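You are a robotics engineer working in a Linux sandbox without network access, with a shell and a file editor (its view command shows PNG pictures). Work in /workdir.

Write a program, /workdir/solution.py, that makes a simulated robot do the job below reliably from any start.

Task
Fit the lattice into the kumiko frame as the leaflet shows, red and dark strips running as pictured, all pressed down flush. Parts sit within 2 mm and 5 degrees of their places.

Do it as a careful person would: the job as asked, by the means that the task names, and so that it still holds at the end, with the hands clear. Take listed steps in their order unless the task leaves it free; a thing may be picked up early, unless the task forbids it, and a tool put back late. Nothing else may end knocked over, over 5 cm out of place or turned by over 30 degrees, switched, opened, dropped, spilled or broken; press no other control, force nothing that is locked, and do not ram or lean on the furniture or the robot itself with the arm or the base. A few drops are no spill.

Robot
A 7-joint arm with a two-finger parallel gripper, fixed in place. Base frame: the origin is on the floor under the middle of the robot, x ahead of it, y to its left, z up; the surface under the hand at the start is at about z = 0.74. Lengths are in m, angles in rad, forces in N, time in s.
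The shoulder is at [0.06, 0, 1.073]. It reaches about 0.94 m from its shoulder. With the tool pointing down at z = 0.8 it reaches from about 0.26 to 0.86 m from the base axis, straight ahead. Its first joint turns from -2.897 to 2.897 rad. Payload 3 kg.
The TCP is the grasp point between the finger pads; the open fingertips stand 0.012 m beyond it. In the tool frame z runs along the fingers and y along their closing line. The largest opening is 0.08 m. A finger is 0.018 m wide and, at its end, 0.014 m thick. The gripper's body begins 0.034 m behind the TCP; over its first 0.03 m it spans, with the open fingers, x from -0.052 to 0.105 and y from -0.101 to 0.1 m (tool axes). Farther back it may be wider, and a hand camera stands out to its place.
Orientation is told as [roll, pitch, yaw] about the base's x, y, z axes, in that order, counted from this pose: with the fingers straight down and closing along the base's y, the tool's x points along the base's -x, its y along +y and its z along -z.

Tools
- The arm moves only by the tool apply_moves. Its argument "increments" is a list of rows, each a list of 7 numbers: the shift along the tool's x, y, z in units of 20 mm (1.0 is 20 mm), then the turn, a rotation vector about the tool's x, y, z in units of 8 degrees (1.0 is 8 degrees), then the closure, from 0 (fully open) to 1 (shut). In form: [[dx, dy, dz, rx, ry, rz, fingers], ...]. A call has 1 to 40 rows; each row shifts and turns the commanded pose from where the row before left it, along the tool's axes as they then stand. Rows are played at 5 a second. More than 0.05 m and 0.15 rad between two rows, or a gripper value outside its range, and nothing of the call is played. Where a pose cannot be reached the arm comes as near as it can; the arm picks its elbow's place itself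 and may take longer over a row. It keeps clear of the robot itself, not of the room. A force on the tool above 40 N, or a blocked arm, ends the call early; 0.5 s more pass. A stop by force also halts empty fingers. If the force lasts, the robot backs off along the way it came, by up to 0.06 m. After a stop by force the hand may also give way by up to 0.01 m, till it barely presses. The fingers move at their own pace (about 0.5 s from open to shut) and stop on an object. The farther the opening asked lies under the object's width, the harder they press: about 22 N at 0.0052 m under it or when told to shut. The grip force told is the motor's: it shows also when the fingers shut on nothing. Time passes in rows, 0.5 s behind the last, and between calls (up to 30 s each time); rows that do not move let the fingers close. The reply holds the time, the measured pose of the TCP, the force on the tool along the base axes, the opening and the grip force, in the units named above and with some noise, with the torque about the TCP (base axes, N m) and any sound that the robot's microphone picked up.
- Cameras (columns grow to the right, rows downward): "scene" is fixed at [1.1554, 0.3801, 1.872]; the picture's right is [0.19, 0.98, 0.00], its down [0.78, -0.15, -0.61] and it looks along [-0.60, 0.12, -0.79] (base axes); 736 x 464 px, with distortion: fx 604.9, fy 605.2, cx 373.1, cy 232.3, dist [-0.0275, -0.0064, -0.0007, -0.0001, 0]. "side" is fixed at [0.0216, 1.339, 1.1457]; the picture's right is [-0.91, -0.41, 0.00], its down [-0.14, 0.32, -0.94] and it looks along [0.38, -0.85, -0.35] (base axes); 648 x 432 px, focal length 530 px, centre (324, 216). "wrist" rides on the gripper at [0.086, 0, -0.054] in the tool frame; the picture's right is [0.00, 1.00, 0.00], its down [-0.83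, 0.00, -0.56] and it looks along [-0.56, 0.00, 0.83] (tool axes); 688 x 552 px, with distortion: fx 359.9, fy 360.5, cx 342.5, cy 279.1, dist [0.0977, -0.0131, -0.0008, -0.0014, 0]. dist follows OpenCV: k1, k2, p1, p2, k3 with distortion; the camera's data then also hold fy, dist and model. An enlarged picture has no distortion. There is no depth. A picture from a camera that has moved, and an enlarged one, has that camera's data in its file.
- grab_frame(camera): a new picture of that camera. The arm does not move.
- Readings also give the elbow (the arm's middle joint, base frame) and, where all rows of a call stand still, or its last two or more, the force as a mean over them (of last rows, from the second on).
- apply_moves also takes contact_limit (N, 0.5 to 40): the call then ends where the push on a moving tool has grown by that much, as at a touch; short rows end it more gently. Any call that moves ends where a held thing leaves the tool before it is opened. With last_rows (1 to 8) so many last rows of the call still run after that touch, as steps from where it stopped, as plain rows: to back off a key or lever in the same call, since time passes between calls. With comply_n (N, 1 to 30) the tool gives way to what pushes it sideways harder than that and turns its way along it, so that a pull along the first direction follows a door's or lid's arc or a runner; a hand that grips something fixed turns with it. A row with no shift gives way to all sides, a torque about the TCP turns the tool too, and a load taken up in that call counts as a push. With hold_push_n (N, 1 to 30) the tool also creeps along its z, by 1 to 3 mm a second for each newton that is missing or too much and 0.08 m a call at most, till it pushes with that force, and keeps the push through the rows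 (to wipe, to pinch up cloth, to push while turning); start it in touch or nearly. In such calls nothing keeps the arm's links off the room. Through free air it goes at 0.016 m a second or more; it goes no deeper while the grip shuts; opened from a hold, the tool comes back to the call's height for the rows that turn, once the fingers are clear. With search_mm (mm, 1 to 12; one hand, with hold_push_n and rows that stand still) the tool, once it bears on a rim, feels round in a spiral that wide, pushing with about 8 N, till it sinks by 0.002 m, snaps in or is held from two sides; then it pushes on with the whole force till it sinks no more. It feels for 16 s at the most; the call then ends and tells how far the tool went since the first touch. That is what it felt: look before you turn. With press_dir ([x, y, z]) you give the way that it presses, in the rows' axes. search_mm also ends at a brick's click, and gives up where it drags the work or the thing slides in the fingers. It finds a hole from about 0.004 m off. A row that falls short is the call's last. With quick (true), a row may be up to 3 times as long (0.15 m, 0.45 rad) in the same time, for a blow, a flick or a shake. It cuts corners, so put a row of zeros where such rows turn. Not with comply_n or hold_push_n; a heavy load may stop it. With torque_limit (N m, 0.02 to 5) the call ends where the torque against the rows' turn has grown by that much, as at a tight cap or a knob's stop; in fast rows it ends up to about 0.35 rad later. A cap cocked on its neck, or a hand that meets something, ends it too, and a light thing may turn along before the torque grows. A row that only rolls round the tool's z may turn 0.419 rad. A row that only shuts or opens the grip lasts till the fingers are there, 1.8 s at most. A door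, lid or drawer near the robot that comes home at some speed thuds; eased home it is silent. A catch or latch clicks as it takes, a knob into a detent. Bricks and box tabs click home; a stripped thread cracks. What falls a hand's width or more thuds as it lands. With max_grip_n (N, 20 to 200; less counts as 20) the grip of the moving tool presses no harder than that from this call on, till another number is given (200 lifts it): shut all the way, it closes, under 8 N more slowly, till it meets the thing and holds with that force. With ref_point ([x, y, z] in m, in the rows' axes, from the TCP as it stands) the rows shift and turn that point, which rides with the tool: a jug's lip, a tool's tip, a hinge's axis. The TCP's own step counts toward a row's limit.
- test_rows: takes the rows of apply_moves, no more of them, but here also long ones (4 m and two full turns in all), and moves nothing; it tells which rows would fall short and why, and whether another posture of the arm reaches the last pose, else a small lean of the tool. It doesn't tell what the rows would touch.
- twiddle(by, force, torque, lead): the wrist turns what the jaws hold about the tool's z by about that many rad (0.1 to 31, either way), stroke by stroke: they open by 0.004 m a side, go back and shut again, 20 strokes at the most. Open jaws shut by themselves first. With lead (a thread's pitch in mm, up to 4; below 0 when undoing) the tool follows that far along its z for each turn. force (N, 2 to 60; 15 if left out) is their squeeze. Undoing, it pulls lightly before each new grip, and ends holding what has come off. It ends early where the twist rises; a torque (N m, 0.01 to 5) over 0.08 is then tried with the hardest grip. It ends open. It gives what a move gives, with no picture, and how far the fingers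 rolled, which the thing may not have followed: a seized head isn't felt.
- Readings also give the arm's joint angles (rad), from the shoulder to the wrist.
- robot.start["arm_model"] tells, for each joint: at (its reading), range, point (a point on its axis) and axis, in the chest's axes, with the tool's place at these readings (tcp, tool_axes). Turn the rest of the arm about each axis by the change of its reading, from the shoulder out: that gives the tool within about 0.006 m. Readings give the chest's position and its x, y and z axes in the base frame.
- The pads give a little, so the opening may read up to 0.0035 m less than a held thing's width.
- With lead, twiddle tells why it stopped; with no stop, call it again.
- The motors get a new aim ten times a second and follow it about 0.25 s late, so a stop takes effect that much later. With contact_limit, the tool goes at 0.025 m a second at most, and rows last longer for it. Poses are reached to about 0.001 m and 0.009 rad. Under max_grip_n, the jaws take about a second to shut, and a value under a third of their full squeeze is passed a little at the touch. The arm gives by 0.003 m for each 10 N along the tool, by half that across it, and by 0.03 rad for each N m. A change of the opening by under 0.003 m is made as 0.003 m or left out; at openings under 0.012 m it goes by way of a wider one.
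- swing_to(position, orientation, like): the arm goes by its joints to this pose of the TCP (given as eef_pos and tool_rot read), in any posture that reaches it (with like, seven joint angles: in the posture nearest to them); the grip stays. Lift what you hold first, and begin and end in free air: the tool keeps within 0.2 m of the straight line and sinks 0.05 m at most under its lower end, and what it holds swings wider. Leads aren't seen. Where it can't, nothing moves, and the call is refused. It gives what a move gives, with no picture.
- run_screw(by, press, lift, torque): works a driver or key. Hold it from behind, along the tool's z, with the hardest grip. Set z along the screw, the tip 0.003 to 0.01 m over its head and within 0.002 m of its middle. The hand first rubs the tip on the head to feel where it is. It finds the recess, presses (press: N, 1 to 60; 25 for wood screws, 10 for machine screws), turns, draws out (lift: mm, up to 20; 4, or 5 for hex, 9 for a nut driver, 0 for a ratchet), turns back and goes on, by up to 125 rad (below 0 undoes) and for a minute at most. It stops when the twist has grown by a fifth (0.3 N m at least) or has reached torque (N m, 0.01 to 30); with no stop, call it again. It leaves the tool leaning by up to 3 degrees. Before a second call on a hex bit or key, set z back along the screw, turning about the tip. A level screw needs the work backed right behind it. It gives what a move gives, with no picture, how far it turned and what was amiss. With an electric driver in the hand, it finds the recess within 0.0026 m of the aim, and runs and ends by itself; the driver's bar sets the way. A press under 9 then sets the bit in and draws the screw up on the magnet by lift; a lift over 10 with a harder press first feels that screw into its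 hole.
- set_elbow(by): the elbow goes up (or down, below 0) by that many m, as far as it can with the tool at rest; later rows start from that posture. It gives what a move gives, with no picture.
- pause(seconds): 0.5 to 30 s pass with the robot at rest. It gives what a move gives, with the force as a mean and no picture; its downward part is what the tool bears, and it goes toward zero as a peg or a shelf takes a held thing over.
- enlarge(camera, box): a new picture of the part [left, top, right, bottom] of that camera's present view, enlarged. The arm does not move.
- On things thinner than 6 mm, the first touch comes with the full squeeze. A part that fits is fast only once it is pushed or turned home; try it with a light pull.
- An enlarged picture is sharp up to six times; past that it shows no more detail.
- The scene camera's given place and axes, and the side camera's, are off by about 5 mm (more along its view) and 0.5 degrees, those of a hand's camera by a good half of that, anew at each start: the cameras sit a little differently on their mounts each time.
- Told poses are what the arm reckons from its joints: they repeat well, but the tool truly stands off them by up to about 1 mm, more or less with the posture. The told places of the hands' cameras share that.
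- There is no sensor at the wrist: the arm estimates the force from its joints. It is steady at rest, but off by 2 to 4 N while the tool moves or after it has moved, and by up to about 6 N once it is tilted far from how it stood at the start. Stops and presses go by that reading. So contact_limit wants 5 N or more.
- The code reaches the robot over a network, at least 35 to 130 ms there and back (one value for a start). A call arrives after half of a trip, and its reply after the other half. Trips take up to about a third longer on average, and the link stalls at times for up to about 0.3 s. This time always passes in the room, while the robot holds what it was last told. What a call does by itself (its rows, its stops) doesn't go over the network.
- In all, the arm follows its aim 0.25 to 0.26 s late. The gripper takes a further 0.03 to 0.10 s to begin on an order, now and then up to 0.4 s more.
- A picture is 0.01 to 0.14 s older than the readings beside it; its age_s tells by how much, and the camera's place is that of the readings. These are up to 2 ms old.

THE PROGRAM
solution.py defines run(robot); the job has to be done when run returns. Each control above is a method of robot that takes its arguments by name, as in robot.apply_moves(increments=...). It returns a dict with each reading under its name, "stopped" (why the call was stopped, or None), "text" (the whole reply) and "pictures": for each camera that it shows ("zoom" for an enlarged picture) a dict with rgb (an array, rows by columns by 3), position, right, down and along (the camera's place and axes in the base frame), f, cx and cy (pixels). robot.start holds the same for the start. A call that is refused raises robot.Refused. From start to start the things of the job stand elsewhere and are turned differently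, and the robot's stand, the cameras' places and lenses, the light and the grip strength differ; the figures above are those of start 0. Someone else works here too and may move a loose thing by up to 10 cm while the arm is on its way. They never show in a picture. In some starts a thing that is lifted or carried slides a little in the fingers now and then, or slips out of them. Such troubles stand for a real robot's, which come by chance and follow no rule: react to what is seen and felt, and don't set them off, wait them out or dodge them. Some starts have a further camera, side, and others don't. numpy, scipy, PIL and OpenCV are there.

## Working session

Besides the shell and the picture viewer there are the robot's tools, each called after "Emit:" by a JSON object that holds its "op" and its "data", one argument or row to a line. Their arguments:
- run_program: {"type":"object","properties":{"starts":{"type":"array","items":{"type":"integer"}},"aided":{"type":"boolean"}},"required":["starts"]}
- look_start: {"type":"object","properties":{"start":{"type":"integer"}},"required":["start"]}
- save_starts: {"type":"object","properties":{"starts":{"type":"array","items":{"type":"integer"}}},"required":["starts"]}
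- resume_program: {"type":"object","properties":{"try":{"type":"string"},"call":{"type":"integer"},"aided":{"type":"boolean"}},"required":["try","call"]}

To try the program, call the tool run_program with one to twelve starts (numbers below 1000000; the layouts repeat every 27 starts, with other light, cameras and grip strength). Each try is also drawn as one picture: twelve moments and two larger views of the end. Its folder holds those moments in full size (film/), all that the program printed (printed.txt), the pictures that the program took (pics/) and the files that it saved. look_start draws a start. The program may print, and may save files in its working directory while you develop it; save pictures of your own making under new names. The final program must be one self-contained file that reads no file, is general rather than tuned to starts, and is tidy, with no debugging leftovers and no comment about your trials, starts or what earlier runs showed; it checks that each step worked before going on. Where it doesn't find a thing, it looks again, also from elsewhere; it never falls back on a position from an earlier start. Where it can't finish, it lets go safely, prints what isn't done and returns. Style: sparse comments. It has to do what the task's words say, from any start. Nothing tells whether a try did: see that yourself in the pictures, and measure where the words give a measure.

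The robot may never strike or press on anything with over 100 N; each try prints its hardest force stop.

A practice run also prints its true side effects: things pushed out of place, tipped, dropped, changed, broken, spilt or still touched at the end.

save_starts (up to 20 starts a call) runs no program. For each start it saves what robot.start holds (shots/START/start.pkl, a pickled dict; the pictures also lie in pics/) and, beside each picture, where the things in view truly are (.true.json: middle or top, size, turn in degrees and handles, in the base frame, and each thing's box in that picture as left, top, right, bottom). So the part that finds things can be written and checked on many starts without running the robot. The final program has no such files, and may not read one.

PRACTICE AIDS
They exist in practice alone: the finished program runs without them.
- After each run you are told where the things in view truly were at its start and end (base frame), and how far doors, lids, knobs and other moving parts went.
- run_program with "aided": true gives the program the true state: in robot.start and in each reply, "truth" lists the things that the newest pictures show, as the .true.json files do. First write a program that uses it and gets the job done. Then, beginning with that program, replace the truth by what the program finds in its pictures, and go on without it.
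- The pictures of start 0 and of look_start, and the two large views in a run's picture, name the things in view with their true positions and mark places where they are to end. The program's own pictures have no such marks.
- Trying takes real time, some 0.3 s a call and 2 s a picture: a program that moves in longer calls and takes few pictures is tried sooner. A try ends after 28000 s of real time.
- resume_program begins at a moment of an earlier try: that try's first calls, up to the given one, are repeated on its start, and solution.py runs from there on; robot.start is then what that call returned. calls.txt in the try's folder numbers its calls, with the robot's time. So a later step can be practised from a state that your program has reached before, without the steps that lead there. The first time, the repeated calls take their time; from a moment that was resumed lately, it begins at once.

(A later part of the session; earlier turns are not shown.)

```bash
cd /workdir/dev; cat m3_arm.py m4_fit.py
```

```text
DOWN = np.diag([-1.0, 1.0, -1.0])
SHOULDER = np.array([0.06, 0, 1.073])
UPPER_ARM, FOREARM, WRIST_BACK, WRIST_ASIDE = 0.3266, 0.3928, 0.207, 0.088
FOREARM_BEND = 12.1 * DEG
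WIND_MIDDLE, WIND_RANGE = 0.785, 2.74
STEP = np.array([MM] * 3 + [0.5 * DEG] * 3)
TIGHT = STEP * (0.15, 0.15, 0.6, 0.45, 0.45, 0.17)
LOOSE = STEP * 0.7
FULL_GAP = 80 * MM
TIP = 12 * MM
FINGER_HALF = 9 * MM
CAMERA = Pose([0.086, 0, -0.054], turn(Y * -34 * DEG) @ turn(Z * 90 * DEG))


def hand(p, yaw, pitch=0.0, roll=0.0):
    """Hand pose; the camera looks toward yaw, and straight down at a pitch of 34 degrees."""
    return Pose(p, turn(Z * yaw) @ turn(Y * pitch) @ turn(X * roll) @ DOWN)


def swung(pose, step):
    """Shifted by step[:3] and turned by step[3:], both in the base's axes."""
    return Pose(pose.p + step[:3], turn(step[3:]) @ pose.R)


def backed(pose, by):
    return pose @ Pose(-by * Z)


def bearing(p):
    return np.arctan2(p[1] - SHOULDER[1], p[0] - SHOULDER[0])


def lean_and_heading(pose):
    """Splits a hand pose; the heading is unwrapped the way the last joint has to go."""
    axis = np.cross(-Z, pose.R[:, 2])
    size = np.linalg.norm(axis)
    lean = axis * np.arctan2(size, -pose.R[2, 2]) / max(size, 1e-12)
    middle = bearing(pose.p) + WIND_MIDDLE
    return lean, middle + wrap(Pose(R=turn(-lean) @ pose.R @ DOWN).yaw - middle)


def heading(pose):
    return lean_and_heading(pose)[1]


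def glide(a, b, stride=0.04):
    """Evenly spaced hand poses after a, up to b."""
    (lean_a, yaw_a), (lean_b, yaw_b) = lean_and_heading(a), lean_and_heading(b)
    swing = abs(yaw_b - yaw_a) + np.linalg.norm(lean_b - lean_a)
    count = int(max(np.linalg.norm(b.p - a.p) / stride, swing / min(0.14, 8 * stride))) + 1
    return [Pose(a.p + t * (b.p - a.p), turn(lean_a + t * (lean_b - lean_a))
                 @ turn(Z * (yaw_a + t * (yaw_b - yaw_a))) @ DOWN)
            for t in np.arange(1, count + 1) / count]


def posture(pose):
    """Elbow, wrist, the reach to spare and how far the wrist is bent down, all with the elbow up."""
    axis = pose.R[:, 2]
    flange = pose.p - WRIST_BACK * axis
    forward = unit((flange - SHOULDER) * (1, 1, 0))
    for _ in range(4):
        wrist = flange - WRIST_ASIDE * unit(forward - (forward @ axis) * axis)
        span = np.linalg.norm(wrist - SHOULDER)
        out = (wrist - SHOULDER) / span
        up = unit(Z - out[2] * out)
        left = np.cross(up, out)
        ahead = min((span ** 2 + UPPER_ARM ** 2 - FOREARM ** 2) / (2 * span), UPPER_ARM)
        elbow = SHOULDER + ahead * out + np.sqrt(max(UPPER_ARM ** 2 - ahead ** 2, 0)) * up
        forward = turn(left * FOREARM_BEND) @ unit(wrist - elbow)
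        bend = np.cross(forward, axis) @ left
        if bend < 0.1:
            break
    return elbow, wrist, UPPER_ARM + FOREARM - span, bend


def spare_reach(pose):
    """Below zero where the arm is too short, too folded, wound too far or too straight in the wrist."""
    if abs(heading(pose) - bearing(pose.p) - WIND_MIDDLE) > WIND_RANGE:
        return -1.0
    *_, spare, bend = posture(pose)
    return spare if spare < 0.46 and bend > 0.25 else -1.0


class Boxes:
    def __init__(self, boxes):
        self.p = np.array([pose.p for pose, _ in boxes])
        self.R = np.array([pose.R for pose, _ in boxes])
        self.half = np.array([half for _, half in boxes])

    def gaps(self, pose, others):
        """Separation, below zero for an overlap, of each box (carried by pose) from each of the others."""
        n, m = len(self.p), len(others.p)
        mine, theirs = pose.R @ self.R, others.R
        a, b = mine.transpose(0, 2, 1)[:, None], theirs.transpose(0, 2, 1)[None]
        crossed = np.cross(a[:, :, :, None], b[:, :, None] + 1e-7 * np.array([1, 2, 3])).reshape(n, m, 9, 3)
        axes = np.concatenate([np.broadcast_to(a, (n, m, 3, 3)), np.broadcast_to(b, (n, m, 3, 3)), unit(crossed)], 2)
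        apart = abs(axes @ (others.p - pose.out(self.p)[:, None])[..., None])
        apart -= abs(axes @ mine[:, None]) @ self.half[:, None, :, None]
        apart -= abs(axes @ theirs[None]) @ others.half[None, :, :, None]
        return apart.max((2, 3))

    def distances(self, points):
        local = np.einsum("nmi,mij->nmj", points[:, None] - self.p, self.R)
        return np.linalg.norm(np.maximum(abs(local) - self.half, 0), axis=-1)


def block(low, high, pose=Pose()):
    low, high = np.array(low, float), np.array(high, float)
    return pose @ Pose((low + high) / 2), abs(high - low) / 2


def finger_blocks(gap):
    return [block((-wide, side * gap / 2, low), (wide, side * (gap / 2 + thick), high))
            for wide, thick, low, high in ((FINGER_HALF, 0.014, -0.008, TIP), (0.0105, 0.027, -0.036, -0.008))
            for side in (-1, 1)]


HAND_BLOCKS = [block((-0.034, -0.102, -0.11), (0.034, 0.102, -0.034)),
               block((-0.035, -0.105, -0.16), (0.035, 0, -0.11)),
               block((-0.053, -0.045, -0.14), (0, 0.045, -0.034)),
               block((0, -0.03, -0.1), (0.113, 0.03, -0.042))]


def arm_balls(pose):
    """Centres and radii of balls around the wrist and the forearm, which bulges to the left."""
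    elbow, wrist, *_ = posture(pose)
    axis = pose.R[:, 2]
    left = unit(np.cross(wrist - elbow, axis))
    centres = [pose.p - back * axis for back in (0.13, 0.19, 0.24)]
    centres += [wrist + t * (elbow - wrist) + s * left for t in (0, 0.17, 0.35) for s in (0, 0.04, 0.08)]
    centres += [wrist + t * (elbow - wrist) + s * left for t in (0.6, 0.8, 1) for s in (-0.055, 0, 0.055)]
    return np.array(centres), np.r_[[0.052] * 3, [0.058] * 18]


class Arm:
    """Keeps the commanded pose, from which the rows count, and the latest readings."""

    def __init__(self, robot):
        self.robot = robot
        self.mount = np.zeros(6)
        self.read(robot.start)
        self.aim = self.tcp
        self.opening = min(self.gap, FULL_GAP)

    def read(self, reply):
        self.tcp = Pose(reply["eef_pos"], Rotation.from_euler("xyz", reply["tool_rot"]).as_matrix() @ DOWN)
        self.elbow = np.array(reply["elbow"])
        self.gap = reply["finger_gap"]
        self.stopped = reply.get("stopped")

    def rows(self, poses):
        rows, last = [], self.aim
        for pose in poses:
            step = last.inverse() @ pose
            rows.append([float(x) for x in (*step.p / 0.02, *turn_of(step.R) / (8 * DEG), 1 - self.opening / FULL_GAP)])
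            last = pose
        return rows

    def play(self, poses, **options):
        """Runs through the poses; False if the robot stopped on the way."""
        for first in range(0, len(poses), 40):
            chunk = poses[first:first + 40]
            self.read(self.robot.apply_moves(increments=self.rows(chunk), **options))
            self.aim = self.tcp if self.stopped else chunk[-1]
            if self.stopped:
                return False
        return True

    def go(self, *goals, stride=0.04, rest=0, **options):
        poses = [self.aim]
        for goal in goals:
            poses += glide(poses[-1], goal, stride)
        return self.play(poses[1:] + poses[-1:] * rest, **options)

    def settle(self, goal, tolerance=TIGHT, tries=25):
        """Comes closer to goal than the arm's smallest step: each axis that is off goes out and back."""
        self.go(goal, stride=0.01, rest=1)
        for count in range(tries):
            miss = np.r_[self.tcp.p - goal.p, turn_of(self.tcp.R @ goal.R.T)]
            off = abs(miss) > tolerance * (1 + count / tries)
            if not off.any():
                break
            known = np.clip(miss, -STEP / 2, STEP / 2)
            self.aim = swung(self.aim, (miss - 0.75 * known) * off)
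            away = off * STEP * (2.2 + count * 0.618 % 1) * np.r_[-np.sign(miss[:2]), 1, 0.7, 0.7, 1]
            self.play([swung(goal, away), goal, goal])

    def raise_elbow(self):
        """The elbow drifts aside as the hand turns; this brings it back over the arm."""
        if np.linalg.norm(self.elbow - posture(self.tcp)[0]) > 0.045:
            self.read(self.robot.set_elbow(by=0.3))

    def grip(self, opening):
        self.opening = float(np.clip(opening, 0, FULL_GAP))
        self.play([self.aim] * 2)

    def picture(self, around=None, margin=0.0):
        """A wrist picture, enlarged to the given points if there are any."""
        if around is None:
            picture = self.robot.grab_frame(camera="wrist")["pictures"]["wrist"]
        else:
            lens = View(self.robot.start["pictures"]["wrist"])
            camera = (self.tcp @ CAMERA).nudged(self.mount)
            pixels = lens.project(around, camera)
            pad = margin / camera.into(around)[:, 2].min() * lens.f[0]
            low, high = np.maximum(pixels.min(0) - pad, 0), np.minimum(pixels.max(0) + pad, lens.size)
            half = lens.size / 2 * np.clip(((high - low) / lens.size).max(), 1 / 6, 1)
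            middle = np.clip((low + high) / 2, half, lens.size - half)
            box = [int(x) for x in (*middle - half, *middle + half)]
            picture = self.robot.enlarge(camera="wrist", box=box)["pictures"]["zoom"]
        return self.framed(picture)

    def framed(self, picture):
        view = View(picture, self.mount)
        view.tcp = self.tcp
        view.hide([(self.tcp @ pose, half) for pose, half in finger_blocks(self.gap)], 1.5 * MM)
        return view
class Edges:
    """Points along straight edges, given as (start, end, normal of one face, normal of the other)."""

    def __init__(self, segments, spacing, fewest=1):
        rows = []
        for start, end, first, second in segments:
            start, end = np.array(start, float), np.array(end, float)
            count = max(int(np.ceil(np.linalg.norm(end - start) / spacing)), fewest)
            step = (end - start) / count
            rows += [(start + (i + 0.5) * step, step, first, second) for i in range(count)]
        table = np.array(rows, float)
        self.step, self.faces = table[:, 1], table[:, 2:]
        self.at = table[:, 0] - ROUNDING * self.faces.sum(1) * (1 - self.faces.prod(1).sum(1, keepdims=True))


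Sight = namedtuple("Sight", "view edges image")
Trace = namedtuple("Trace", "at normal found noise scale tried")


def trace(sight, camera, reach):
    """Searches across the edges: in a colour image for any step, in a grey one for a fall at the outline."""
    view, edges, image = sight
    facing = np.einsum("nkj,nj->nk", edges.faces, unit(camera.p - edges.at)) > 0
    pixels = view.project(edges.at, camera)
    keep = (facing.any(1) if image.ndim == 3 else facing.sum(1) == 1) & view.shows(pixels)
    keep &= camera.into(edges.at)[:, 2] > 0.02
    at, pixels = edges.at[keep], pixels[keep]
    along = view.project(at + edges.step[keep], camera) - pixels
    normal = unit(along[:, ::-1] * (1, -1) + 1e-9)
    outward = view.project(at + edges.faces[keep].sum(1) * MM, camera) - pixels
    normal *= np.where((normal * outward).sum(1) < 0, -1, 1)[:, None]
    scale = camera.into(at)[:, 2] / view.f[0]
    span = np.maximum(reach / scale, 2)
    count = int(2 * span.max(initial=2)) + 3
    offsets = np.arange(-count, count + 1) / 2
    line = pixels[:, None] + offsets[:, None] * normal[:, None]
    profile = np.mean([sample(image, line + t * along[:, None]) for t in (-0.4, -0.2, 0, 0.2, 0.4)], 0)
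    fall = profile[:, :-4] - profile[:, 4:]
    strength = fall
    if image.ndim == 3:
        strength = np.linalg.norm(fall, axis=-1) / np.sqrt(100 * profile.mean((1, 2))[:, None] + 500)
    offsets = offsets[2:-2]
    middle = strength[:, 1:-1]
    peaks = (middle >= strength[:, :-2]) & (middle > strength[:, 2:]) & view.shows(line[:, 3:-3])
    near = np.maximum(1 - 0.5 * (offsets[1:-1] / span[:, None]) ** 2, 0) * (abs(offsets[1:-1]) <= span[:, None])
    merit = np.where(peaks, middle * near, 0)
    row, best = np.arange(len(at)), merit.argmax(1) + 1
    before, top, after = (strength[row, best + k] for k in (-1, 0, 1))
    offset = offsets[best] + 0.25 * (before - after) / np.minimum(before - 2 * top + after, -1e-9)
    good = merit.max(1, initial=0) > 0.05
    noise = np.hypot(0.25 + 0.05 / np.maximum(top, 0.05), 0.04 * MM / scale)
    found = pixels + offset[:, None] * normal
    tried = good | np.isfinite(strength[:, len(offsets) // 2])
    return Trace(at[good], normal[good], found[good], noise[good], scale[good], tried.sum())


def fit(sights, cameras, spread, reaches, start=None):
    """Least squares on traced edges.

    cameras(x) gives each sight's camera in the axes of its edges, spread the expected size of each x.
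    Returns x and, for each sight, the number of edge points that agree and that were looked for.
    """
    spread = np.array(spread, float)
    x = np.zeros(len(spread)) if start is None else np.array(start, float)
    for reach in reaches:
        traces = [trace(sight, camera, reach) for sight, camera in zip(sights, cameras(x))]
        noise = np.concatenate([t.noise for t in traces])
        tolerance = np.maximum(1.5 * noise, reach / 4 / np.concatenate([t.scale for t in traces]))

        def misses(x):
            return np.concatenate([((sight.view.project(t.at, camera) - t.found) * t.normal).sum(1)
                                   for sight, camera, t in zip(sights, cameras(x), traces)])

        miss = misses(x)
        slopes = np.stack([misses(x + step) - miss for step in np.eye(len(x)) * 1e-5], 1) / 1e-5
        change = np.zeros(len(x))
        for _ in range(6):
            weight = 1 / (1 + ((miss + slopes @ change) / tolerance) ** 2) ** 2 / np.hypot(noise, tolerance) ** 2
            normal = slopes.T @ (weight[:, None] * slopes) + np.diag(spread ** -2)
            change = -np.linalg.solve(normal, slopes.T @ (weight * miss) + x / spread ** 2)
        x = x + change
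    agree = abs(miss + slopes @ change) < 2 * tolerance
    ends = np.cumsum([len(t.at) for t in traces])[:-1]
    return x, np.array([(a.sum(), t.tried) for a, t in zip(np.split(agree, ends), traces)])


def share(counts):
    agreeing, tried = np.reshape(counts, (-1, 2)).sum(0)
    return agreeing / max(tried, 8)


def fit_body(sights, pose, spread, reaches):
    """Refines the pose of the body whose edges the sights hold."""
    x, counts = fit(sights, lambda x: [pose.nudged(x).inverse() @ s.view.pose for s in sights], spread, reaches)
    return pose.nudged(x), counts


def frame_sides():
    """For each side of the frame: outward and along directions, outer half size, and the slots' far end."""
    for sign in (-1, 1):
        yield sign * X, Y, FRAME_HALF[0], LONG.length / 2 + PLAY
        yield sign * Y, X, FRAME_HALF[1], SHORT.length / 2 + PLAY


def frame_outline():
    """Where the oak meets the mat or the paper."""
    segments = []
    for out, along, outer, _ in frame_sides():
        for at, face, foot in ((outer, out, MAT_Z), (OPENING_HALF, -out, -HEIGHT)):
            for z, cap in ((0, Z), (foot, -Z)):
                segments.append((at * out - 0.065 * along + z * Z, at * out + 0.065 * along + z * Z, face, cap))
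    return Edges(segments, 6 * MM)


def frame_rim(bars=()):
    """The edges of the frame's top, with those of the bars whose middles are given."""
    segments = []
    slot = LONG.thick / 2 + PLAY
    for middle in bars:
        aside = unit(middle * (1, 1, 0))
        along = np.cross(aside, Z)
        for side, (low, high) in itertools.product((-1, 1), ((-0.078, -0.034), (-0.022, 0.022), (0.034, 0.078))):
            edge = (BAR_AT + side * LONG.thick / 2) * aside
            segments.append((edge + low * along, edge + high * along, side * aside, Z))
    for out, along, outer, end in frame_sides():
        segments.append((outer * out - 0.07 * along, outer * out + 0.07 * along, out, Z))
        for low, high in ((-0.08, -0.032), (-0.024, 0.024), (0.032, 0.08)):
            segments.append((OPENING_HALF * out + low * along, OPENING_HALF * out + high * along, -out, Z))
        for at in (-BAR_AT, BAR_AT):
            if any(at * along @ middle > 1e-4 for middle in bars):
                continue
            segments.append((end * out + (at - 2.5 * MM) * along, end * out + (at + 2.5 * MM) * along, -out, Z))
            for side in (-1, 1):
                wall = (at + side * slot) * along
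                segments.append(((OPENING_HALF + 0.7 * MM) * out + wall, (end - 0.7 * MM) * out + wall, -side * along, Z))
    return Edges(segments, 6 * MM, 5)


FRAME_OUTLINE, FRAME_RIM = frame_outline(), frame_rim()


def warmth(view):
    rg, gb, _ = np.moveaxis(hues(view.smooth), -1, 0)
    return (rg + gb).astype(np.float32)


def calibrate(views, kit):
    """Finds the frame and the camera's true mount together, from views around the frame."""
    def cameras(x):
        back = kit.nudged(x[:6]).inverse()
        return [back @ view.told.nudged(x[6:]) for view in views]

    spread = [0.02, 0.02, 0.01, 0.002, 0.002, 0.05] + [0.004] * 3 + [0.006] * 3
    rough = [Sight(view, FRAME_OUTLINE, warmth(view)) for view in views]
    x, _ = fit(rough, cameras, spread, np.array([20, 14, 8, 4, 2]) * MM)
    fine = [Sight(view, FRAME_RIM, view.smooth) for view in views]
    x, counts = fit(fine, cameras, spread, np.array([1.5, 1.2, 1, 0.8]) * MM, x)
    return kit.nudged(x[:6]), x[6:], share(counts)
```

```bash
cd /workdir/dev; cat m5_parts.py m6_room.py
```

```text
def part_edges(kind, spacing, notches):
    """The edges of a part; without notches, their places are left out at the top and the bottom."""
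    a, b, c, p = kind.length / 2, kind.thick / 2, HEIGHT / 2, kind.point
    half = [(a - p, -b), (a, 0), (a - p, b)] if p else [(a, -b), (a, b)]
    ring = np.array([(sign * x, sign * y, 0) for sign in (1, -1) for x, y in half])
    normals = unit(np.cross(np.roll(ring, -1, 0) - ring, Z))
    cuts = [n + s * (b + PLAY) for n in kind.notches for s in (-1, 1)]
    segments = []
    for start, end, normal, before in zip(ring, np.roll(ring, -1, 0), normals, np.roll(normals, 1, 0)):
        segments.append((start - 0.85 * c * Z, start + 0.85 * c * Z, normal, before))
        for side in (-1, 1):
            stops = [start, end]
            if abs(normal[1]) > 0.9 and (side == kind.notch_side or not notches):
                stops = [np.array([x, start[1], 0]) for x in (p - a, *cuts, a - p)]
            segments += [(s + side * c * Z, e + side * c * Z, normal, side * Z) for s, e in zip(stops[::2], stops[1::2])]
    if notches:
        top = kind.notch_side * Z
        for x, wall in zip(cuts, itertools.cycle((X, -X))):
            segments.append((x * X - 0.8 * b * Y + c * top, x * X + 0.8 * b * Y + c * top, top, wall))
            segments += [(x * X + s * b * Y + 0.1 * c * top, x * X + s * b * Y + 0.9 * c * top, s * Y, s * Y) for s in (-1, 1)]
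    return Edges(segments, spacing)


OUTLINES = {kind: part_edges(kind, 3.5 * MM, False) for kind in KINDS}
DETAILS = {kind: part_edges(kind, 2 * MM, True) for kind in KINDS}


class Part:
    def __init__(self, kind, pose, quality=1.0):
        self.kind, self.pose, self.quality = kind, pose, quality

    @property
    def half(self):
        return np.array([self.kind.length, self.kind.thick, HEIGHT]) / 2

    @property
    def box(self):
        return self.pose, self.half

    @property
    def tilt(self):
        return np.arccos(np.clip(self.pose.R[2, 2], -1, 1))

    def spine(self, count=9):
        return self.pose.out(np.linspace(-1, 1, count)[:, None] * self.half[0] * X)

    def overlaps(self, other):
        return any(np.mean(Boxes([a.box]).distances(b.spine()) < 9 * MM) > 0.5 for a, b in ((self, other), (other, self)))


def floor_level(points):
    """Height of the bare furniture under points, both in kit axes."""
    u, v = abs(points[..., 0]), points[..., 1]
    on_mat = (u < MAT_HALF[0]) & (abs(v - MAT_SHIFT) < MAT_HALF[1])
    on_frame = (u < FRAME_HALF[0]) & (abs(v) < FRAME_HALF[1])
    inside = np.maximum(u, abs(v)) < OPENING_HALF
    return np.select([inside, on_frame, on_mat], [-HEIGHT, 0, MAT_Z], TABLE_Z)


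def ramp(values, low, high):
    return np.clip((values - low) / (high - low), 0, 1)


def against_ground(view, own, region):
    """Hues less those of the bare surface that fills the region."""
    small, inside = own[::4, ::4], region[::4, ::4]
    if inside.sum() < 20:
        return np.zeros_like(own)
    ground = typical = np.median(small[inside], 0)
    width = 0.003 * view.f[0] / (view.pose.p[2] - ROUGH_TOP - MAT_Z)
    for tolerance in (2, 1.3, 1):
        bare = inside & (np.linalg.norm((small - ground) / (0.07, 0.1, 0.3), axis=-1) < tolerance)
        sums = cv2.GaussianBlur(np.dstack([small, 1 + 0 * bare]).astype(np.float32) * bare[..., None], (0, 0), width)
        ground = (sums[..., :3] + 0.002 * typical) / (sums[..., 3:] + 0.002)
    return own - cv2.resize(ground, tuple(view.size))


def mark_foreground(view, mat, table, paper, wood):
    """Stores how much each pixel looks like a bar and like a strip; on wood a bar can't be told."""
    own = hues(view.smooth).astype(np.float32)
    clear = (view.hidden == 0) & ~wood
    rg, gb, light = np.moveaxis(against_ground(view, own, mat & clear & ~paper), -1, 0)
    on_mat = ramp(rg + 0.15 * np.maximum(light, 0), 0.08, 0.26)
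    rg, gb, light = np.moveaxis(against_ground(view, own, table & clear), -1, 0)
    on_table = ramp(np.hypot(rg + 0.2 * light, gb + 0.25 * light) + 0.3 * np.maximum(light, 0), 0.07, 0.15)
    rg, gb, light = np.moveaxis(against_ground(view, own, paper & clear), -1, 0)
    on_paper = ramp(rg + gb + 0.15 * np.minimum(light, 0), 0.06, 0.22)
    either = np.minimum(on_mat, on_table).astype(np.float32)
    width = int(2.2 * MM * view.f[0] / (view.pose.p[2] - ROUGH_TOP - MAT_Z)) * 2 + 1
    either = cv2.morphologyEx(either, cv2.MORPH_OPEN, cv2.getStructuringElement(cv2.MORPH_ELLIPSE, (width, width)))
    standing_out = np.select([paper, mat, table], [on_paper, on_mat, on_table], either)
    stained = ramp(own[..., 0] - 0.6 * own[..., 1], 0.04, 0.16)
    view.bars = np.where(wood, np.nan, standing_out).astype(np.float32)
    view.strips = np.where(wood, stained, standing_out).astype(np.float32)
    view.telling = (~wood | (stained > 0.5)).astype(np.float32)


def solid_spots(views, kit, centre, half):
    """Places, in kit axes, that stand out in every view that shows them."""
    cell = 2 * MM
    flat = plane_grid(Pose(centre * (1, 1, 0)), *(np.arange(-h, h, cell) for h in half))
    floor = floor_level(flat)
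    best = np.zeros(floor.shape)
    for rise in (3 * MM, 7 * MM, 12 * MM, 18 * MM):
        points = kit.out(flat + (floor + rise)[..., None] * Z)
        total, seen = 0, 0
        for view in views:
            pixels = view.project(points)
            weight = view.shows(pixels) * sample(view.telling, pixels) * (view.pixel_size(points) < 1.6 * MM)
            total, seen = total + weight * sample(view.strips, pixels), seen + weight
        best = np.maximum(best, (seen > 1.5) * total / np.maximum(seen, 1))
    return flat[best > 0.72][:, :2]


def straight_runs(spots):
    """Splits a cloud of spots into straight stretches: (middle, yaw, length)."""
    while len(spots) > 30:
        best = []
        for yaw in np.arange(0, 180, 2) * DEG:
            along, across = (spots @ turn(Z * yaw)[:2, :2]).T
            lanes = np.round(across / (4 * MM)).astype(int)
            counts = np.bincount(lanes - lanes.min())
            for lane in np.argsort(counts)[-3:] + lanes.min():
                members = np.flatnonzero(lanes == lane)
                members = members[np.argsort(along[members])]
                run = max(np.split(members, np.flatnonzero(np.diff(along[members]) > 0.012) + 1), key=len)
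                if len(run) > len(best):
                    best = run
        if len(best) < 25:
            return
        for _ in range(3):
            middle = spots[best].mean(0)
            way = np.linalg.svd(spots[best] - middle, full_matrices=False)[2][0]
            along, across = (spots - middle) @ way, (spots - middle) @ (-way[1], way[0])
            low, high = along[best].min(), along[best].max()
            best = np.flatnonzero((abs(across) < 9 * MM) & (along > low - 3 * MM) & (along < high + 3 * MM))
        yield middle + way * (low + high) / 2, np.arctan2(way[1], way[0]), high - low
        spots = np.delete(spots, best, 0)


def fit_part(views, kind, pose, reaches):
    near = [view for view in views if view.pixel_size(pose.p) < 1.6 * MM
            and view.shows(view.project(Part(kind, pose).spine())).any()]
    if len(near) < 2:
        return Part(kind, pose, 0.0)
    sights = [Sight(view, OUTLINES[kind], view.strips if kind.point else view.bars) for view in near]
    pose, counts = fit_body(sights, pose, [0.008, 0.005, 0.005, 0.3, 0.1, 0.1], np.array(reaches) * MM)
    return Part(kind, pose, share(counts))


def sharpen(part, views):
    """Refines a part's pose by all its edges."""
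    sights = [Sight(view, DETAILS[part.kind], view.smooth) for view in views if view.pixel_size(part.pose.p) < 1.3 * MM]
    if len(sights) < 2:
        return part
    pose, counts = fit_body(sights, part.pose, [0.002, 0.002, 0.002, 0.15, 0.03, 0.03], np.array([2, 1.5, 1, 0.7]) * MM)
    return Part(part.kind, pose, (part.quality + share(counts)) / 2)


def face_colours(part, views, along, height):
    """Colours on the side of the part that each view faces, with how squarely it is seen."""
    for view in views:
        eye = unit(part.pose.into(view.pose.p))
        points = part.pose.out([(x, np.sign(eye[1]) * part.half[1], height) for x in along])
        pixels = view.project(points)
        if view.shows(pixels).all():
            yield sample(view.smooth, pixels), abs(eye[1]) / view.pixel_size(points[0]) * MM


def colour_of(part, views):
    """Red, dark or pale, by the part's uppermost face."""
    up = part.pose.R[2] * (0, 1, 1)
    face = np.sign(up) * part.half * (abs(up) == abs(up).max())
    points = part.pose.out(np.array([-0.7, -0.55, 0.55, 0.7])[:, None] * part.half * X + face)
    seen = np.concatenate([(hues(sample(view.smooth, pixels)) - (0, 0, view.white))[view.shows(pixels)]
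                           for view in views for pixels in [view.project(points)]])
    rg, gb, light = np.median(seen, 0) if len(seen) else (0, 0, 0)
    return "red" if rg > 0.46 else "dark" if 2 * (rg - 0.6 * gb) - light > 0.45 else "pale"


def notch_side(part, views):
    """Above zero where the notches show at the part's +z, below zero where at its -z."""
    evidence = 0
    for side, notch in itertools.product((-1, 1), part.kind.notches):
        for colours, weight in face_colours(part, views, notch + np.array([-7, 0, 7]) * MM, side * 4.5 * MM):
            evidence += side * weight * np.linalg.norm(np.log(colours + 8).T @ (0.5, -1, 0.5))
    return evidence


def guesses(kit, kind, middle, yaw, length):
    """Poses in which a part of this kind could make a stretch."""
    spare = abs(kind.length - length) / 2
    for shift in (0,) if spare < 6 * MM else (-spare, spare):
        line = level((*middle, 0), yaw) @ Pose(X * shift)
        floor = floor_level(Part(kind, line).spine(7)[1:-1])
        for roll, rise in ((0, HEIGHT / 2), (90 * DEG, kind.thick / 2)):
            for base in {floor.max(), floor.mean()}:
                yield kit @ line @ Pose(Z * (base + rise), turn(X * roll))


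def plausibility(part):
    """A part is more likely to lie on a face than to be propped up between two."""
    return part.quality - 0.3 * abs(part.pose.R[2, 1] * part.pose.R[2, 2])


def find_parts(views, kit, centre, half):
    """The parts that lie within half of centre (kit axes), from views with their foreground marked."""
    found = []
    for stretch in straight_runs(solid_spots(views, kit, centre, half)):
        length = stretch[2]
        if length < 0.035:
            continue
        for kinds in ((RED,),) * int(length < 0.12) + ((LONG, SHORT),):
            part = max((fit_part(views, kind, pose, (7, 5, 3.5, 2.5, 1.5, 1.2))
                        for kind in kinds for pose in guesses(kit, kind, *stretch)), key=plausibility)
            colour = colour_of(part, views)
            if part.quality > 0.4 and (colour == "pale") == (part.kind.colour == "pale"):
                part.kind = DARK if colour == "dark" else part.kind
                if notch_side(part, views) * part.kind.notch_side < 0:
                    part.pose = part.pose @ Pose(R=turn(X * np.pi))
                found.append(sharpen(part, views))
                break
    parts = []
    for part in sorted(found, key=lambda p: -p.quality):
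        if not any(part.overlaps(other) for other in parts):
            parts.append(part)
    return parts
def whiteness(rgb):
    rg, gb, light = np.moveaxis(hues(rgb), -1, 0)
    return (rg > -0.17) & (rg + gb < 0.3) & (light > np.log(70))


def leaflet_face(foot):
    return foot @ Pose(R=turn(X * (90 * DEG - LEAFLET_LEAN)))


def leaflet_foot(kit):
    return kit @ Pose([0, MAT_SHIFT + MAT_HALF[1] + 0.018, TABLE_Z])


def share_white(views, points):
    """For each row of points, the share of their sightings that is white."""
    white, seen = 0, 0
    for view in views:
        pixels = view.project(points)
        shown = view.shows(pixels)
        white = white + (whiteness(sample(view.smooth, pixels)) & shown).sum(-1)
        seen = seen + shown.sum(-1)
    return white / (seen + 10)


def face_leaflet(views, kit):
    """The kit, turned so that v points to the leaflet."""
    def score(pose):
        sheet = plane_grid(leaflet_face(leaflet_foot(pose)), np.linspace(-0.19, 0.19, 30), np.linspace(0.02, 0.29, 20))
        return sum(share_white([view], sheet.reshape(-1, 3)) for view in views)

    return max((kit, kit @ level((0, 0, 0), np.pi)), key=score)


def find_leaflet(views, foot):
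    """Refines the leaflet's place by its white border."""
    def border(inset):
        side = np.linspace(0.01, LEAFLET_SLOPE - 0.01, 20)
        lines = [np.c_[0 * side + s * (LEAFLET_HALF - inset), side, 0 * side] for s in (-1, 1)]
        across = np.linspace(-0.2, 0.2, 40)
        return np.concatenate(lines + [np.c_[across, 0 * across + inset, 0 * across]])

    for shift, swing, count in ((0.12, 0.2, 8), (0.02, 0.04, 4), (0.006, 0.012, 3)):
        steps = np.linspace(-1, 1, 2 * count + 1)
        options = [foot @ level((a * shift, b * shift, 0), c * swing) for a, b, c in itertools.product(steps, repeat=3)]
        inner, outer = (np.array([leaflet_face(o).out(points) for o in options])
                        for points in (border(s * max(shift / count, 4 * MM)) for s in (1, -1)))
        foot = options[np.argmax(share_white(views, inner) - share_white(views, outer))]
    return foot


HAND = Boxes(HAND_BLOCKS)


def margins(pose, carried, obstacles):
    """Room to spare for the fingers with what they carry, then the hand, then the arm."""
    yield carried.gaps(pose, obstacles).min()
    yield HAND.gaps(pose, obstacles).min() - 3 * MM
    centres, radii = arm_balls(pose)
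    yield (obstacles.distances(centres).min(1) - radii).min() - 6 * MM


def clear(pose, carried, obstacles, need):
    return all(margin >= need for margin in margins(pose, carried, obstacles))


class Room:
    """What is known to stand where, and how the hand gets around it."""

    def __init__(self, arm):
        self.arm = arm
        self.kit = self.leaflet = None
        self.loose, self.fitted = [], []

    def fixtures(self):
        rim = FRAME_HALF + 0.011
        boxes = [block((-2, -2, TABLE_Z - 0.2), (2, 2, TABLE_Z), self.kit),
                 block((*-MAT_HALF, TABLE_Z), (*MAT_HALF, MAT_Z), self.kit @ Pose(Y * MAT_SHIFT)),
                 block((-LEAFLET_HALF - 0.004, -0.002, -0.006), (LEAFLET_HALF + 0.004, LEAFLET_SLOPE + 0.004, 0.003),
                       leaflet_face(self.leaflet)),
                 block((-LEAFLET_HALF, 0.14, 0), (LEAFLET_HALF, 0.2, 0.24), self.leaflet),
                 block((*-FRAME_HALF, MAT_Z), (*FRAME_HALF, -HEIGHT), self.kit)]
        for out, along, outer, _ in frame_sides():
            wide = along * (along[:2] @ FRAME_HALF)
            boxes.append(block(OPENING_HALF * out - wide + MAT_Z * Z, outer * out + wide, self.kit))
        for signs in itertools.product((-1, 1), repeat=2):
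            boxes.append(block((*(rim - 0.05) * signs, MAT_Z), (*rim * signs, -9 * MM), self.kit))
        return boxes

    def obstacles(self, but=None):
        return Boxes(self.fixtures() + [part.box for part in self.loose + self.fitted if part is not but])

    def travel(self, goal, load=None, stride=0.04, rest=0):
        """Goes to goal by the lowest free way; load is the held part's box in the hand's axes."""
        arm, obstacles = self.arm, self.obstacles()
        carried = Boxes(finger_blocks(max(arm.gap, arm.opening)) + ([load] if load else []))
        need = min(6 * MM, *(min(margins(end, carried, obstacles)) - 0.5 * MM for end in (arm.aim, goal)))

        def raised(pose, height):
            return pose.shifted(Z * max(self.kit.p[2] + height - pose.p[2], 0))

        def drawn_in(pose):
            u, v, z = self.kit.into(pose.p)
            p = self.kit.out([u, min(v, -0.02), z])
            out = (p - SHOULDER) * (1, 1, 0)
            return Pose(p - out * max(1 - 0.68 / np.linalg.norm(out), 0), pose.R)

        def free(way):
            poses = [pose for a, b in zip([arm.aim] + way, way) for pose in glide(a, b, 0.015)]
            return all(spare_reach(pose) > -1 * MM for pose in poses) and all(
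                clear(pose, carried, obstacles, need) for pose in poses)

        for height in (0.03, 0.06, 0.13, 0.2, 0.3):
            a, b = raised(arm.aim, height), raised(goal, height)
            for way in ([a, b, goal], [a, drawn_in(a), drawn_in(b), b, goal]):
                way = [pose for last, pose in zip([arm.aim] + way, way) if distance(last, pose) > 1e-6]
                if free(way):
                    if not arm.go(*way, stride=stride, rest=rest):
                        raise Trouble(f"stopped on the way: {arm.stopped}")
                    return
        raise Trouble("no free way for the hand")

    def viewpoint(self, eye, targets, spread):
        """A free hand pose with the camera near eye and all targets in view, clear of the fingers."""
        obstacles, fingers = self.obstacles(), Boxes(finger_blocks(FULL_GAP))
        now = heading(self.arm.aim)
        options = []
        for pull, yaw, pitch in itertools.product((0, 0.04, 0.08, 0.14), now + np.arange(12) * 30 * DEG, (0, 12, 23, 34)):
            R = hand((0, 0, 0), yaw, pitch * DEG).R
            pose = Pose(eye - pull * unit((eye - SHOULDER) * (1, 1, 0)) - R @ CAMERA.p, R)
            x, y, z = (pose @ CAMERA).into(targets).T
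            if np.all((abs(x) < 1.4 * spread * z) & (y > (-0.1 - spread) * z) & (y < min(spread - 0.1, 0.27) * z)):
                options.append((abs(heading(pose) - now) + 40 * pull + 0.01 * pitch, pose))
        for _, pose in sorted(options, key=lambda option: option[0]):
            if spare_reach(pose) > 0.012 and clear(pose, fingers, obstacles, 0.015):
                return pose
        return None

    def view(self, eye, targets, spread=0.54):
        pose = self.viewpoint(eye, targets, spread)
        if pose is None:
            return []
        self.travel(pose, rest=1)
        return [self.arm.picture()]

    def locate(self):
        """Finds the kit and the leaflet, and how the wrist camera sits."""
        arm = self.arm
        arm.grip(FULL_GAP)
        arm.go(arm.aim.shifted(Z * max(1.08 - arm.aim.p[2], 0.005)))
        scene = View(arm.robot.grab_frame(camera="scene")["pictures"]["scene"])
        hint = find_kit(scene, (0.5, 0.1), 0.75)
        spots = [] if hint is None else [hint.p]
        spots += [SHOULDER + 0.6 * turn(Z * a * DEG) @ X for a in (0, 40, -40, 80, -80)]
        for spot in spots:
            pose = hand((*spot[:2], 1.08), bearing(spot), 25 * DEG)
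            arm.go(pose.shifted(0.03 * pose.R[:, 2] * (1, 1, 0)), rest=1)
            first = arm.picture()
            kit = find_kit(first, spot, 0.4)
            if kit is not None:
                break
        else:
            raise Trouble("the frame is not in view")
        self.kit = face_leaflet([scene, first], kit)
        self.leaflet = leaflet_foot(self.kit)
        views = [first]
        for angle, pitch, height in ((-1, 0, 0.13), (0, 34, 0.14), (0.8, 0, 0.12), (2.6, 0, 0.13)):
            self.travel(hand(self.kit.p + Z * height, bearing(self.kit.p) + angle, pitch * DEG), rest=1)
            views.append(arm.picture())
        self.kit, arm.mount, quality = calibrate(views, self.kit)
        if quality < 0.6:
            raise Trouble("the frame's edges are not found")
        for view in views:
            view.pose = view.told.nudged(arm.mount)
        return views

    def sweep(self, side):
        """Views from above that cover the mat and its surroundings; side (1 or -1) picks one of two rounds."""
        stops = [(0.42, 0.06), (0.3, -0.1), (0.17, 0.08), (0, -0.1), (-0.17, 0.08), (-0.3, -0.1), (-0.42, 0.06)]
        if self.kit.into(self.arm.aim.p)[0] < 0:
            stops.reverse()
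        views = []
        for u, v in stops:
            views += self.view(self.kit.out([u, side * v, 0.3]), self.kit.out([0.95 * u, 0.5 * side * v, MAT_Z]), 0.2)
        return views

    def circle(self, part):
        """Three close views of the whole part."""
        along, views = turn(Z * part.pose.yaw), []
        ends = part.pose.out(np.array([-X, X]) * (part.half[0] + 0.012))
        for x, y in ((-0.02, -0.06), (0.05, 0), (-0.02, 0.06)):
            for height in (0.13, 0.17, 0.22) if part.kind.point else (0.19, 0.25, 0.3):
                view = self.view(part.pose.p + along @ (x, y, height), ends)
                views += view
                if view:
                    break
        return views

    def search(self, views, centre, half):
        """The loose parts in the views."""
        found = find_parts([self.prepare(view) for view in views], self.kit, centre, half)
        return [part for part in found if not any(np.linalg.norm(part.pose.p - done.pose.p) < 3 * MM
                                                  and abs(part.pose.R[:, 0] @ done.pose.R[:, 0]) > 0.99 for done in self.fitted)]

    def prepare(self, view):
        """Marks what the leaflet hides and what stands out in a view."""
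        _, mat, sheet, prop, panel, *oak = self.fixtures()
        view.hide([sheet, prop], 4 * MM)
        top = mat[0] @ Pose(Z * mat[1][2]), (mat[1] - 3 * MM) * (1, 1, 0)
        label = block((*LABEL[0], MAT_Z), (*LABEL[1], MAT_Z), self.kit)
        wood = view.covered(oak + [label] + [part.box for part in self.fitted], 1.5 * MM)
        view.hide([part.box for part in self.fitted if part.kind.point], 1 * MM)
        mark_foreground(view, view.covered([top]), ~view.covered([mat], 3 * MM), view.covered([panel]), wood)
        return view
```

```bash
cd /workdir/dev; cat m7_grasp.py m8_hold.py
```

```text
Pinch = namedtuple("Pinch", "pose gap held across")
PAD = np.array([(x, 0, z) for x in np.linspace(-8.5, 8.5, 18) for z in np.linspace(-5.5, 11.5, 18)]) * MM
ENDS, FACES, EDGES = range(3)
SHUT = Boxes(finger_blocks(0))


def stands(part):
    """True where the part's thickness lies about level, so that it can be taken by its faces."""
    return abs(part.pose.R[2, 1]) < 0.55


def pad_contact(part, held, across):
    """Square millimetres of each pad that bear on a part held in this pose."""
    if across != ENDS:
        return np.all(abs(held.into(PAD)) <= part.half, 1).sum()
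    band = part.half * (2, 0.4, 1)
    return 2 * min(np.all(abs(held.into(PAD + side * part.half[0] * Y)) <= band, 1).sum() for side in (-1, 1))


def pinch(part, obstacles, depth, across, side, offset=0.0, pitch=0.0, roll=0.0, twist=0.0):
    """A grip along one of the part's axes, or None; with roll or twist the closing fingers turn the part."""
    closing = side * part.pose.R[:, across]
    down = unit(closing[2] * closing - Z)
    along = np.cross(closing, down)
    swing = turn(Z * twist) @ turn(along * roll)
    R = swing @ np.stack([along, closing, down], 1) @ turn(Y * pitch)
    grip = part.pose.p + offset * along
    toe = np.array([np.clip(-R[2, 0] * 0.08, -FINGER_HALF, FINGER_HALF), 0, TIP])
    top = HEIGHT / 2 if stands(part) else part.half[1]
    pose = Pose(grip + down * (depth - top) - R @ toe + 0.45 * toe[0] * along, R)
    if spare_reach(pose) < 1.5 * MM:
        return None
    width = (2 * part.half[across] + 2 * FINGER_HALF * np.sin(abs(twist))) / np.cos(twist) + HEIGHT * np.sin(abs(roll))
    turns = twist and across != ENDS
    after = part.pose if across == ENDS else Pose(grip - swing @ (offset * along), swing @ part.pose.R)
    for spare, rise in itertools.product((10 * MM, 5 * MM), np.array([0, 0.8, 1.6, 2.6, 4, 5.5]) * MM):
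        raised, gap = pose.shifted(Z * rise), min(width + spare, FULL_GAP)
        held = raised.inverse() @ after
        if pad_contact(part, held, across) < 14:
            continue
        fingers = Boxes(finger_blocks(gap))
        if all(clear(step, fingers, obstacles, 0.6 * MM) for step in (raised.shifted(Z * 0.7 * MM), backed(raised, 0.02))):
            swept = [Pose(grip, turn(Z * twist * t)) @ part.pose.shifted(-grip) for t in (0.33, 0.67, 1)]
            return None if turns and not slides_free(part, swept, obstacles) else Pinch(raised, gap, held, across)
    return None


def slides_free(part, poses, obstacles):
    body = Boxes([(Pose(), part.half)])
    return all(body.gaps(pose.shifted(Z * 2.5 * MM), obstacles).min() > 0.5 * MM for pose in poses)


def square_pinches(part, obstacles):
    """Grips from straight above that suit for fitting; a bar's end comes to lie under the camera."""
    if part.tilt > 5 * DEG:
        return []
    offset = 0 if part.kind.point else part.half[0] - 0.075
    depth = 7.5 * MM if part.kind is DARK else 8.5 * MM
    options = [pinch(part, obstacles, depth, FACES, side, offset) for side in (1, -1)]
    return [p for p in options if p and p.held.p[2] < TIP - depth + HEIGHT / 2 + 1 * MM]


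def flat_pinches(part, obstacles):
    """Grips from straight above across the middle of a part that lies flat."""
    if abs(part.pose.R[2, 1]) < np.cos(5 * DEG):
        return []
    options = [pinch(part, obstacles, part.kind.thick, EDGES, side) for side in (1, -1)]
    return [p for p in options if p and p.held.p[2] < TIP - part.half[1] + 1.2 * MM]


def any_pinches(part, obstacles, plain=False):
    """All sorts of grips, the plainest first."""
    pitches = np.array([0, -15, 15] if plain else [0, -8, 8, -15, 15, -20, 22, -24, 30, 38, 46]) * DEG
    rolls = np.array([0, -9, 9, -18, 18][:3 if plain else 5] if stands(part) else [0]) * DEG
    twists = np.array([0] if plain else [0, -20, 20, -40, 40]) * DEG
    offsets = np.linspace(-1, 1, 5 if part.kind.point or plain else 9) * (part.half[0] - 0.012)
    options = list(itertools.product([FACES if stands(part) else EDGES], (1, -1), offsets, pitches, rolls, twists))
    if part.kind.point:
        offsets = np.array([0] if stands(part) else [0, -3, 3, -6, 6]) * MM
        options += itertools.product([ENDS], (1, -1), offsets, pitches, [0], twists / 4)

    def awkward(option):
        across, _, offset, pitch, roll, twist = option
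        weight = 4 if across == ENDS else 1
        return 0.6 * (across == ENDS) + abs(pitch) + 2 * abs(roll) + weight * (8 * abs(offset) + 2 * abs(twist))

    for option in sorted(options, key=awkward):
        found = pinch(part, obstacles, 10.5 * MM if stands(part) else part.kind.thick, *option)
        if found:
            found.pose.dbg = option
            yield found


def pushers(part, obstacles, contact, shift):
    """Starts for the shut fingers behind a point on the part, from where they can move by shift."""
    body, way = Boxes([part.box]), unit(shift)
    bottom = part.pose.p[2] + part.pose.R[2, 0] * part.pose.into(contact)[0] - (HEIGHT / 2 if stands(part) else part.half[1])
    leans = [(0, 0), (-12, 0), (12, 0), (0, 12), (0, -12), (-20, 0), (22, 0), (0, 20), (0, -20), (32, 0)]
    for (pitch, roll), quarter, rise in itertools.product(leans, range(4), (1.5 * MM, 4 * MM)):
        R = hand((0, 0, 0), part.pose.yaw + quarter * 90 * DEG, pitch * DEG, roll * DEG).R
        corners = np.array([(x, y, TIP) for x in (-FINGER_HALF, FINGER_HALF) for y in (-0.014, 0.014)]) @ R.T
        start = Pose(np.r_[contact[:2] - corners.mean(0)[:2], bottom + rise - corners[:, 2].min()], R)
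        while SHUT.gaps(start, body).min() < 3 * MM:
            start = start.shifted(-way * MM)
        path = [start.shifted(Z * 0.025)] + [start.shifted(t * shift) for t in (0, 0.33, 0.67, 1)]
        if all(spare_reach(step) > 1.5 * MM and clear(step, SHUT, obstacles, 1 * MM) for step in path):
            yield start


def shoves(room, part):
    """Pushes that bring a part to where it can be gripped: (start of the hand, shift, the part's new pose)."""
    obstacles, axes = room.obstacles(but=part), turn(Z * part.pose.yaw)
    floor = floor_level(room.kit.into(part.spine())).max() + room.kit.p[2]
    flat = Pose([*part.pose.p[:2], floor + (HEIGHT / 2 if stands(part) else part.half[1])], axes @ turn(X * lying(part.pose)))
    pushes = [(axis, sign, lever) for axis, lever in ((0, 0), (1, 0), (1, -0.75), (1, 0.75)) for sign in (-1, 1)]
    for far, (axis, sign, lever) in itertools.product((0.025, 0.04, 0.06, 0.09), pushes):
        way, arm = sign * axes[:, axis], lever * part.half[0]
        steps = far * np.linspace(0.25, 1, 4)
        poses = [flat.shifted(way * step) for step in steps]
        if lever:
            radius = np.copysign(np.hypot(arm, part.half[0]), arm)
            pivot = flat.p + (arm - radius) * axes[:, 0]
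            poses = [Pose(pivot, turn(Z * np.arctan(sign * step / radius))) @ flat.shifted(-pivot) for step in steps]
            if far > 0.55 * abs(radius):
                continue
        contact = flat.p + arm * axes[:, 0] - (axis == 0) * part.half[0] * way
        if slides_free(part, poses, obstacles) and any(any_pinches(Part(part.kind, poses[-1]), obstacles, plain=True)):
            for start in itertools.islice(pushers(part, obstacles, contact, way * (far + 3 * MM)), 1):
                yield start, way * (far + 3 * MM), poses[-1]


def lying(pose):
    """The roll, in quarter turns, with which a part would come to rest."""
    return round(np.arctan2(pose.R[2, 1], pose.R[2, 2]) / (90 * DEG)) * 90 * DEG
FINE = {kind: part_edges(kind, 0.7 * MM, True) for kind in KINDS}


def picked(edges, keep):
    edges = copy.copy(edges)
    edges.at, edges.step, edges.faces = edges.at[keep], edges.step[keep], edges.faces[keep]
    return edges


def held_edges(part, camera):
    """Groups of a held part's edges that the camera sees past the fingers; both poses are in the hand's axes."""
    edges = FINE[part.kind]
    at, way = part.pose.out(edges.at), abs(unit(edges.step))
    facing = (np.einsum("nkj,nj->nk", edges.faces, unit(part.pose.into(camera.p) - edges.at)) > 0).any(1)
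    ahead, on_top = at[:, 0] > 0.016, edges.at[:, 2] > HEIGHT / 2 - 0.3 * MM
    at_end, sparse = abs(edges.at[:, 0]) > part.half[0] - 3 * MM, np.arange(len(at)) % 3 == 0
    across = way[:, 1] > 0.5
    sides = sparse & ((way[:, 0] > 0.9) & (ahead | on_top & (at[:, 0] < -0.04)) | (way[:, 2] > 0.9) & at_end & ahead)
    foot = ahead & across & at_end & ~on_top
    tops = across & on_top & (ahead | (abs(edges.at[:, 1]) < 1.7 * MM))
    return [picked(edges, keep & facing) for keep in (sides, foot, tops)]


def support(views, edges, pose, shifts):
    """For each shift of a body, how clearly its edges show in the views."""
    total, count = 0, 1
    for view in views:
        at = pose.out(edges.at) + shifts[:, None]
        pixels = view.project(at)
        along = view.project(at[0] + edges.step @ pose.R.T) - pixels[0]
        step = unit(along[:, ::-1] * (1, -1) + 1e-9) * np.maximum(0.2 * MM / view.pixel_size(at[0]), 1)[:, None]
        a, b = (np.sqrt(sample(view.smooth, pixels + side * step)) for side in (1, -1))
        seen = view.shows(pixels)
        total, count = total + (np.tanh(np.linalg.norm(a - b, axis=-1)) * seen).sum(1), count + seen.sum(1)
    return total / count


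def unmasked(view):
    view = copy.copy(view)
    view.hidden = 0 * view.hidden
    return view


def fit_held(views, part):
    """Where a part that rests level sits in the hand, and how well that fits the views."""
    tcp = views[0].tcp
    camera = tcp.inverse() @ views[0].pose
    bare = [unmasked(view) for view in views]
    best = Part(part.kind, part.pose, 0.0)
    for slid in (0, -4, 4, -8, 8, -12, 12):
        shifts = plane_grid(Pose(R=tcp.R), (slid + np.arange(-2.2, 2.3, 0.2)) * MM, np.arange(-2.4, 2.5, 0.2) * MM).reshape(-1, 3)
        options = []
        for roll in (0, -0.025, 0.025, -0.05, 0.05, -0.075, 0.075):
            rolled = Part(part.kind, part.pose @ Pose(R=turn(X * roll)))
            score = np.prod([support(bare, edges, tcp @ rolled.pose, shifts) for edges in held_edges(rolled, camera)], 0)
            options.append((score.max() * (1 - abs(roll)), rolled.pose.shifted(shifts[score.argmax()] @ tcp.R)))
        guess = Part(part.kind, max(options, key=lambda option: option[0])[1])
        sights = [Sight(view, edges, view.smooth) for edges in held_edges(guess, camera) for view in bare]
        pose, counts = fit_body(sights, tcp @ guess.pose, [0.0005, 0.0005, 0.0001, 0.015, 0.005, 0.002], np.array([0.5, 0.4, 0.4]) * MM)
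        quality = min(share(group) for group in np.split(counts, 3)) - 0.01 * abs(slid)
        if quality > best.quality:
            best = Part(part.kind, tcp.inverse() @ pose, quality)
        if best.quality > 0.65:
            break
    return best


def pivoted(view, part):
    """By how much a held part has swung about the pads, as it does when one of its ends is caught."""
    tcp, pads = view.tcp, Pose(Z * 0.008)
    sides, _, tops = held_edges(part, tcp.inverse() @ view.pose)
    sides = picked(sides, sides.at[:, 2] > HEIGHT / 2 - 0.3 * MM)
    shifts = plane_grid(Pose(R=tcp.R), np.arange(-1, 1.1, 0.2) * MM, np.arange(-0.6, 0.7, 0.2) * MM).reshape(-1, 3)
    bare, scores = [unmasked(view)], {}
    for pitch in np.arange(-16, 17) * DEG:
        pose = tcp @ pads @ Pose(R=turn(Y * pitch)) @ pads.inverse() @ part.pose
        scores[pitch] = (support(bare, sides, pose, shifts) * support(bare, tops, pose, shifts)).max()
    return max(scores, key=scores.get)


def shows_fitted(view, part):
    """Whether the view shows the top of such a part in this pose."""
    edges = OUTLINES[part.kind]
    sights = [Sight(view, picked(edges, edges.at[:, 2] > HEIGHT / 2 - 0.3 * MM), view.smooth)]
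    pose, counts = fit_body(sights, part.pose, [0.0005, 0.0007, 0.0003, 0.005, 0.005, 0.01], np.array([1.3, 0.9, 0.7]) * MM)
    print('   shows', part.kind.name, counts, colour_of(Part(part.kind, pose), [view]), np.round(part.pose.into(pose.p) * 1e3, 1))
    return share(counts) > 0.6 and colour_of(Part(part.kind, pose), [view]) == part.kind.colour


def fit_frame(views, kit, bars):
    sights = [Sight(view, frame_rim(bars), view.smooth) for view in views]
    kit, counts = fit_body(sights, kit, [0.002, 0.002, 0.001, 0.003, 0.003, 0.01], np.array([2.5, 1.8, 1, 0.7, 0.5]) * MM)
    return kit, share(counts)
```

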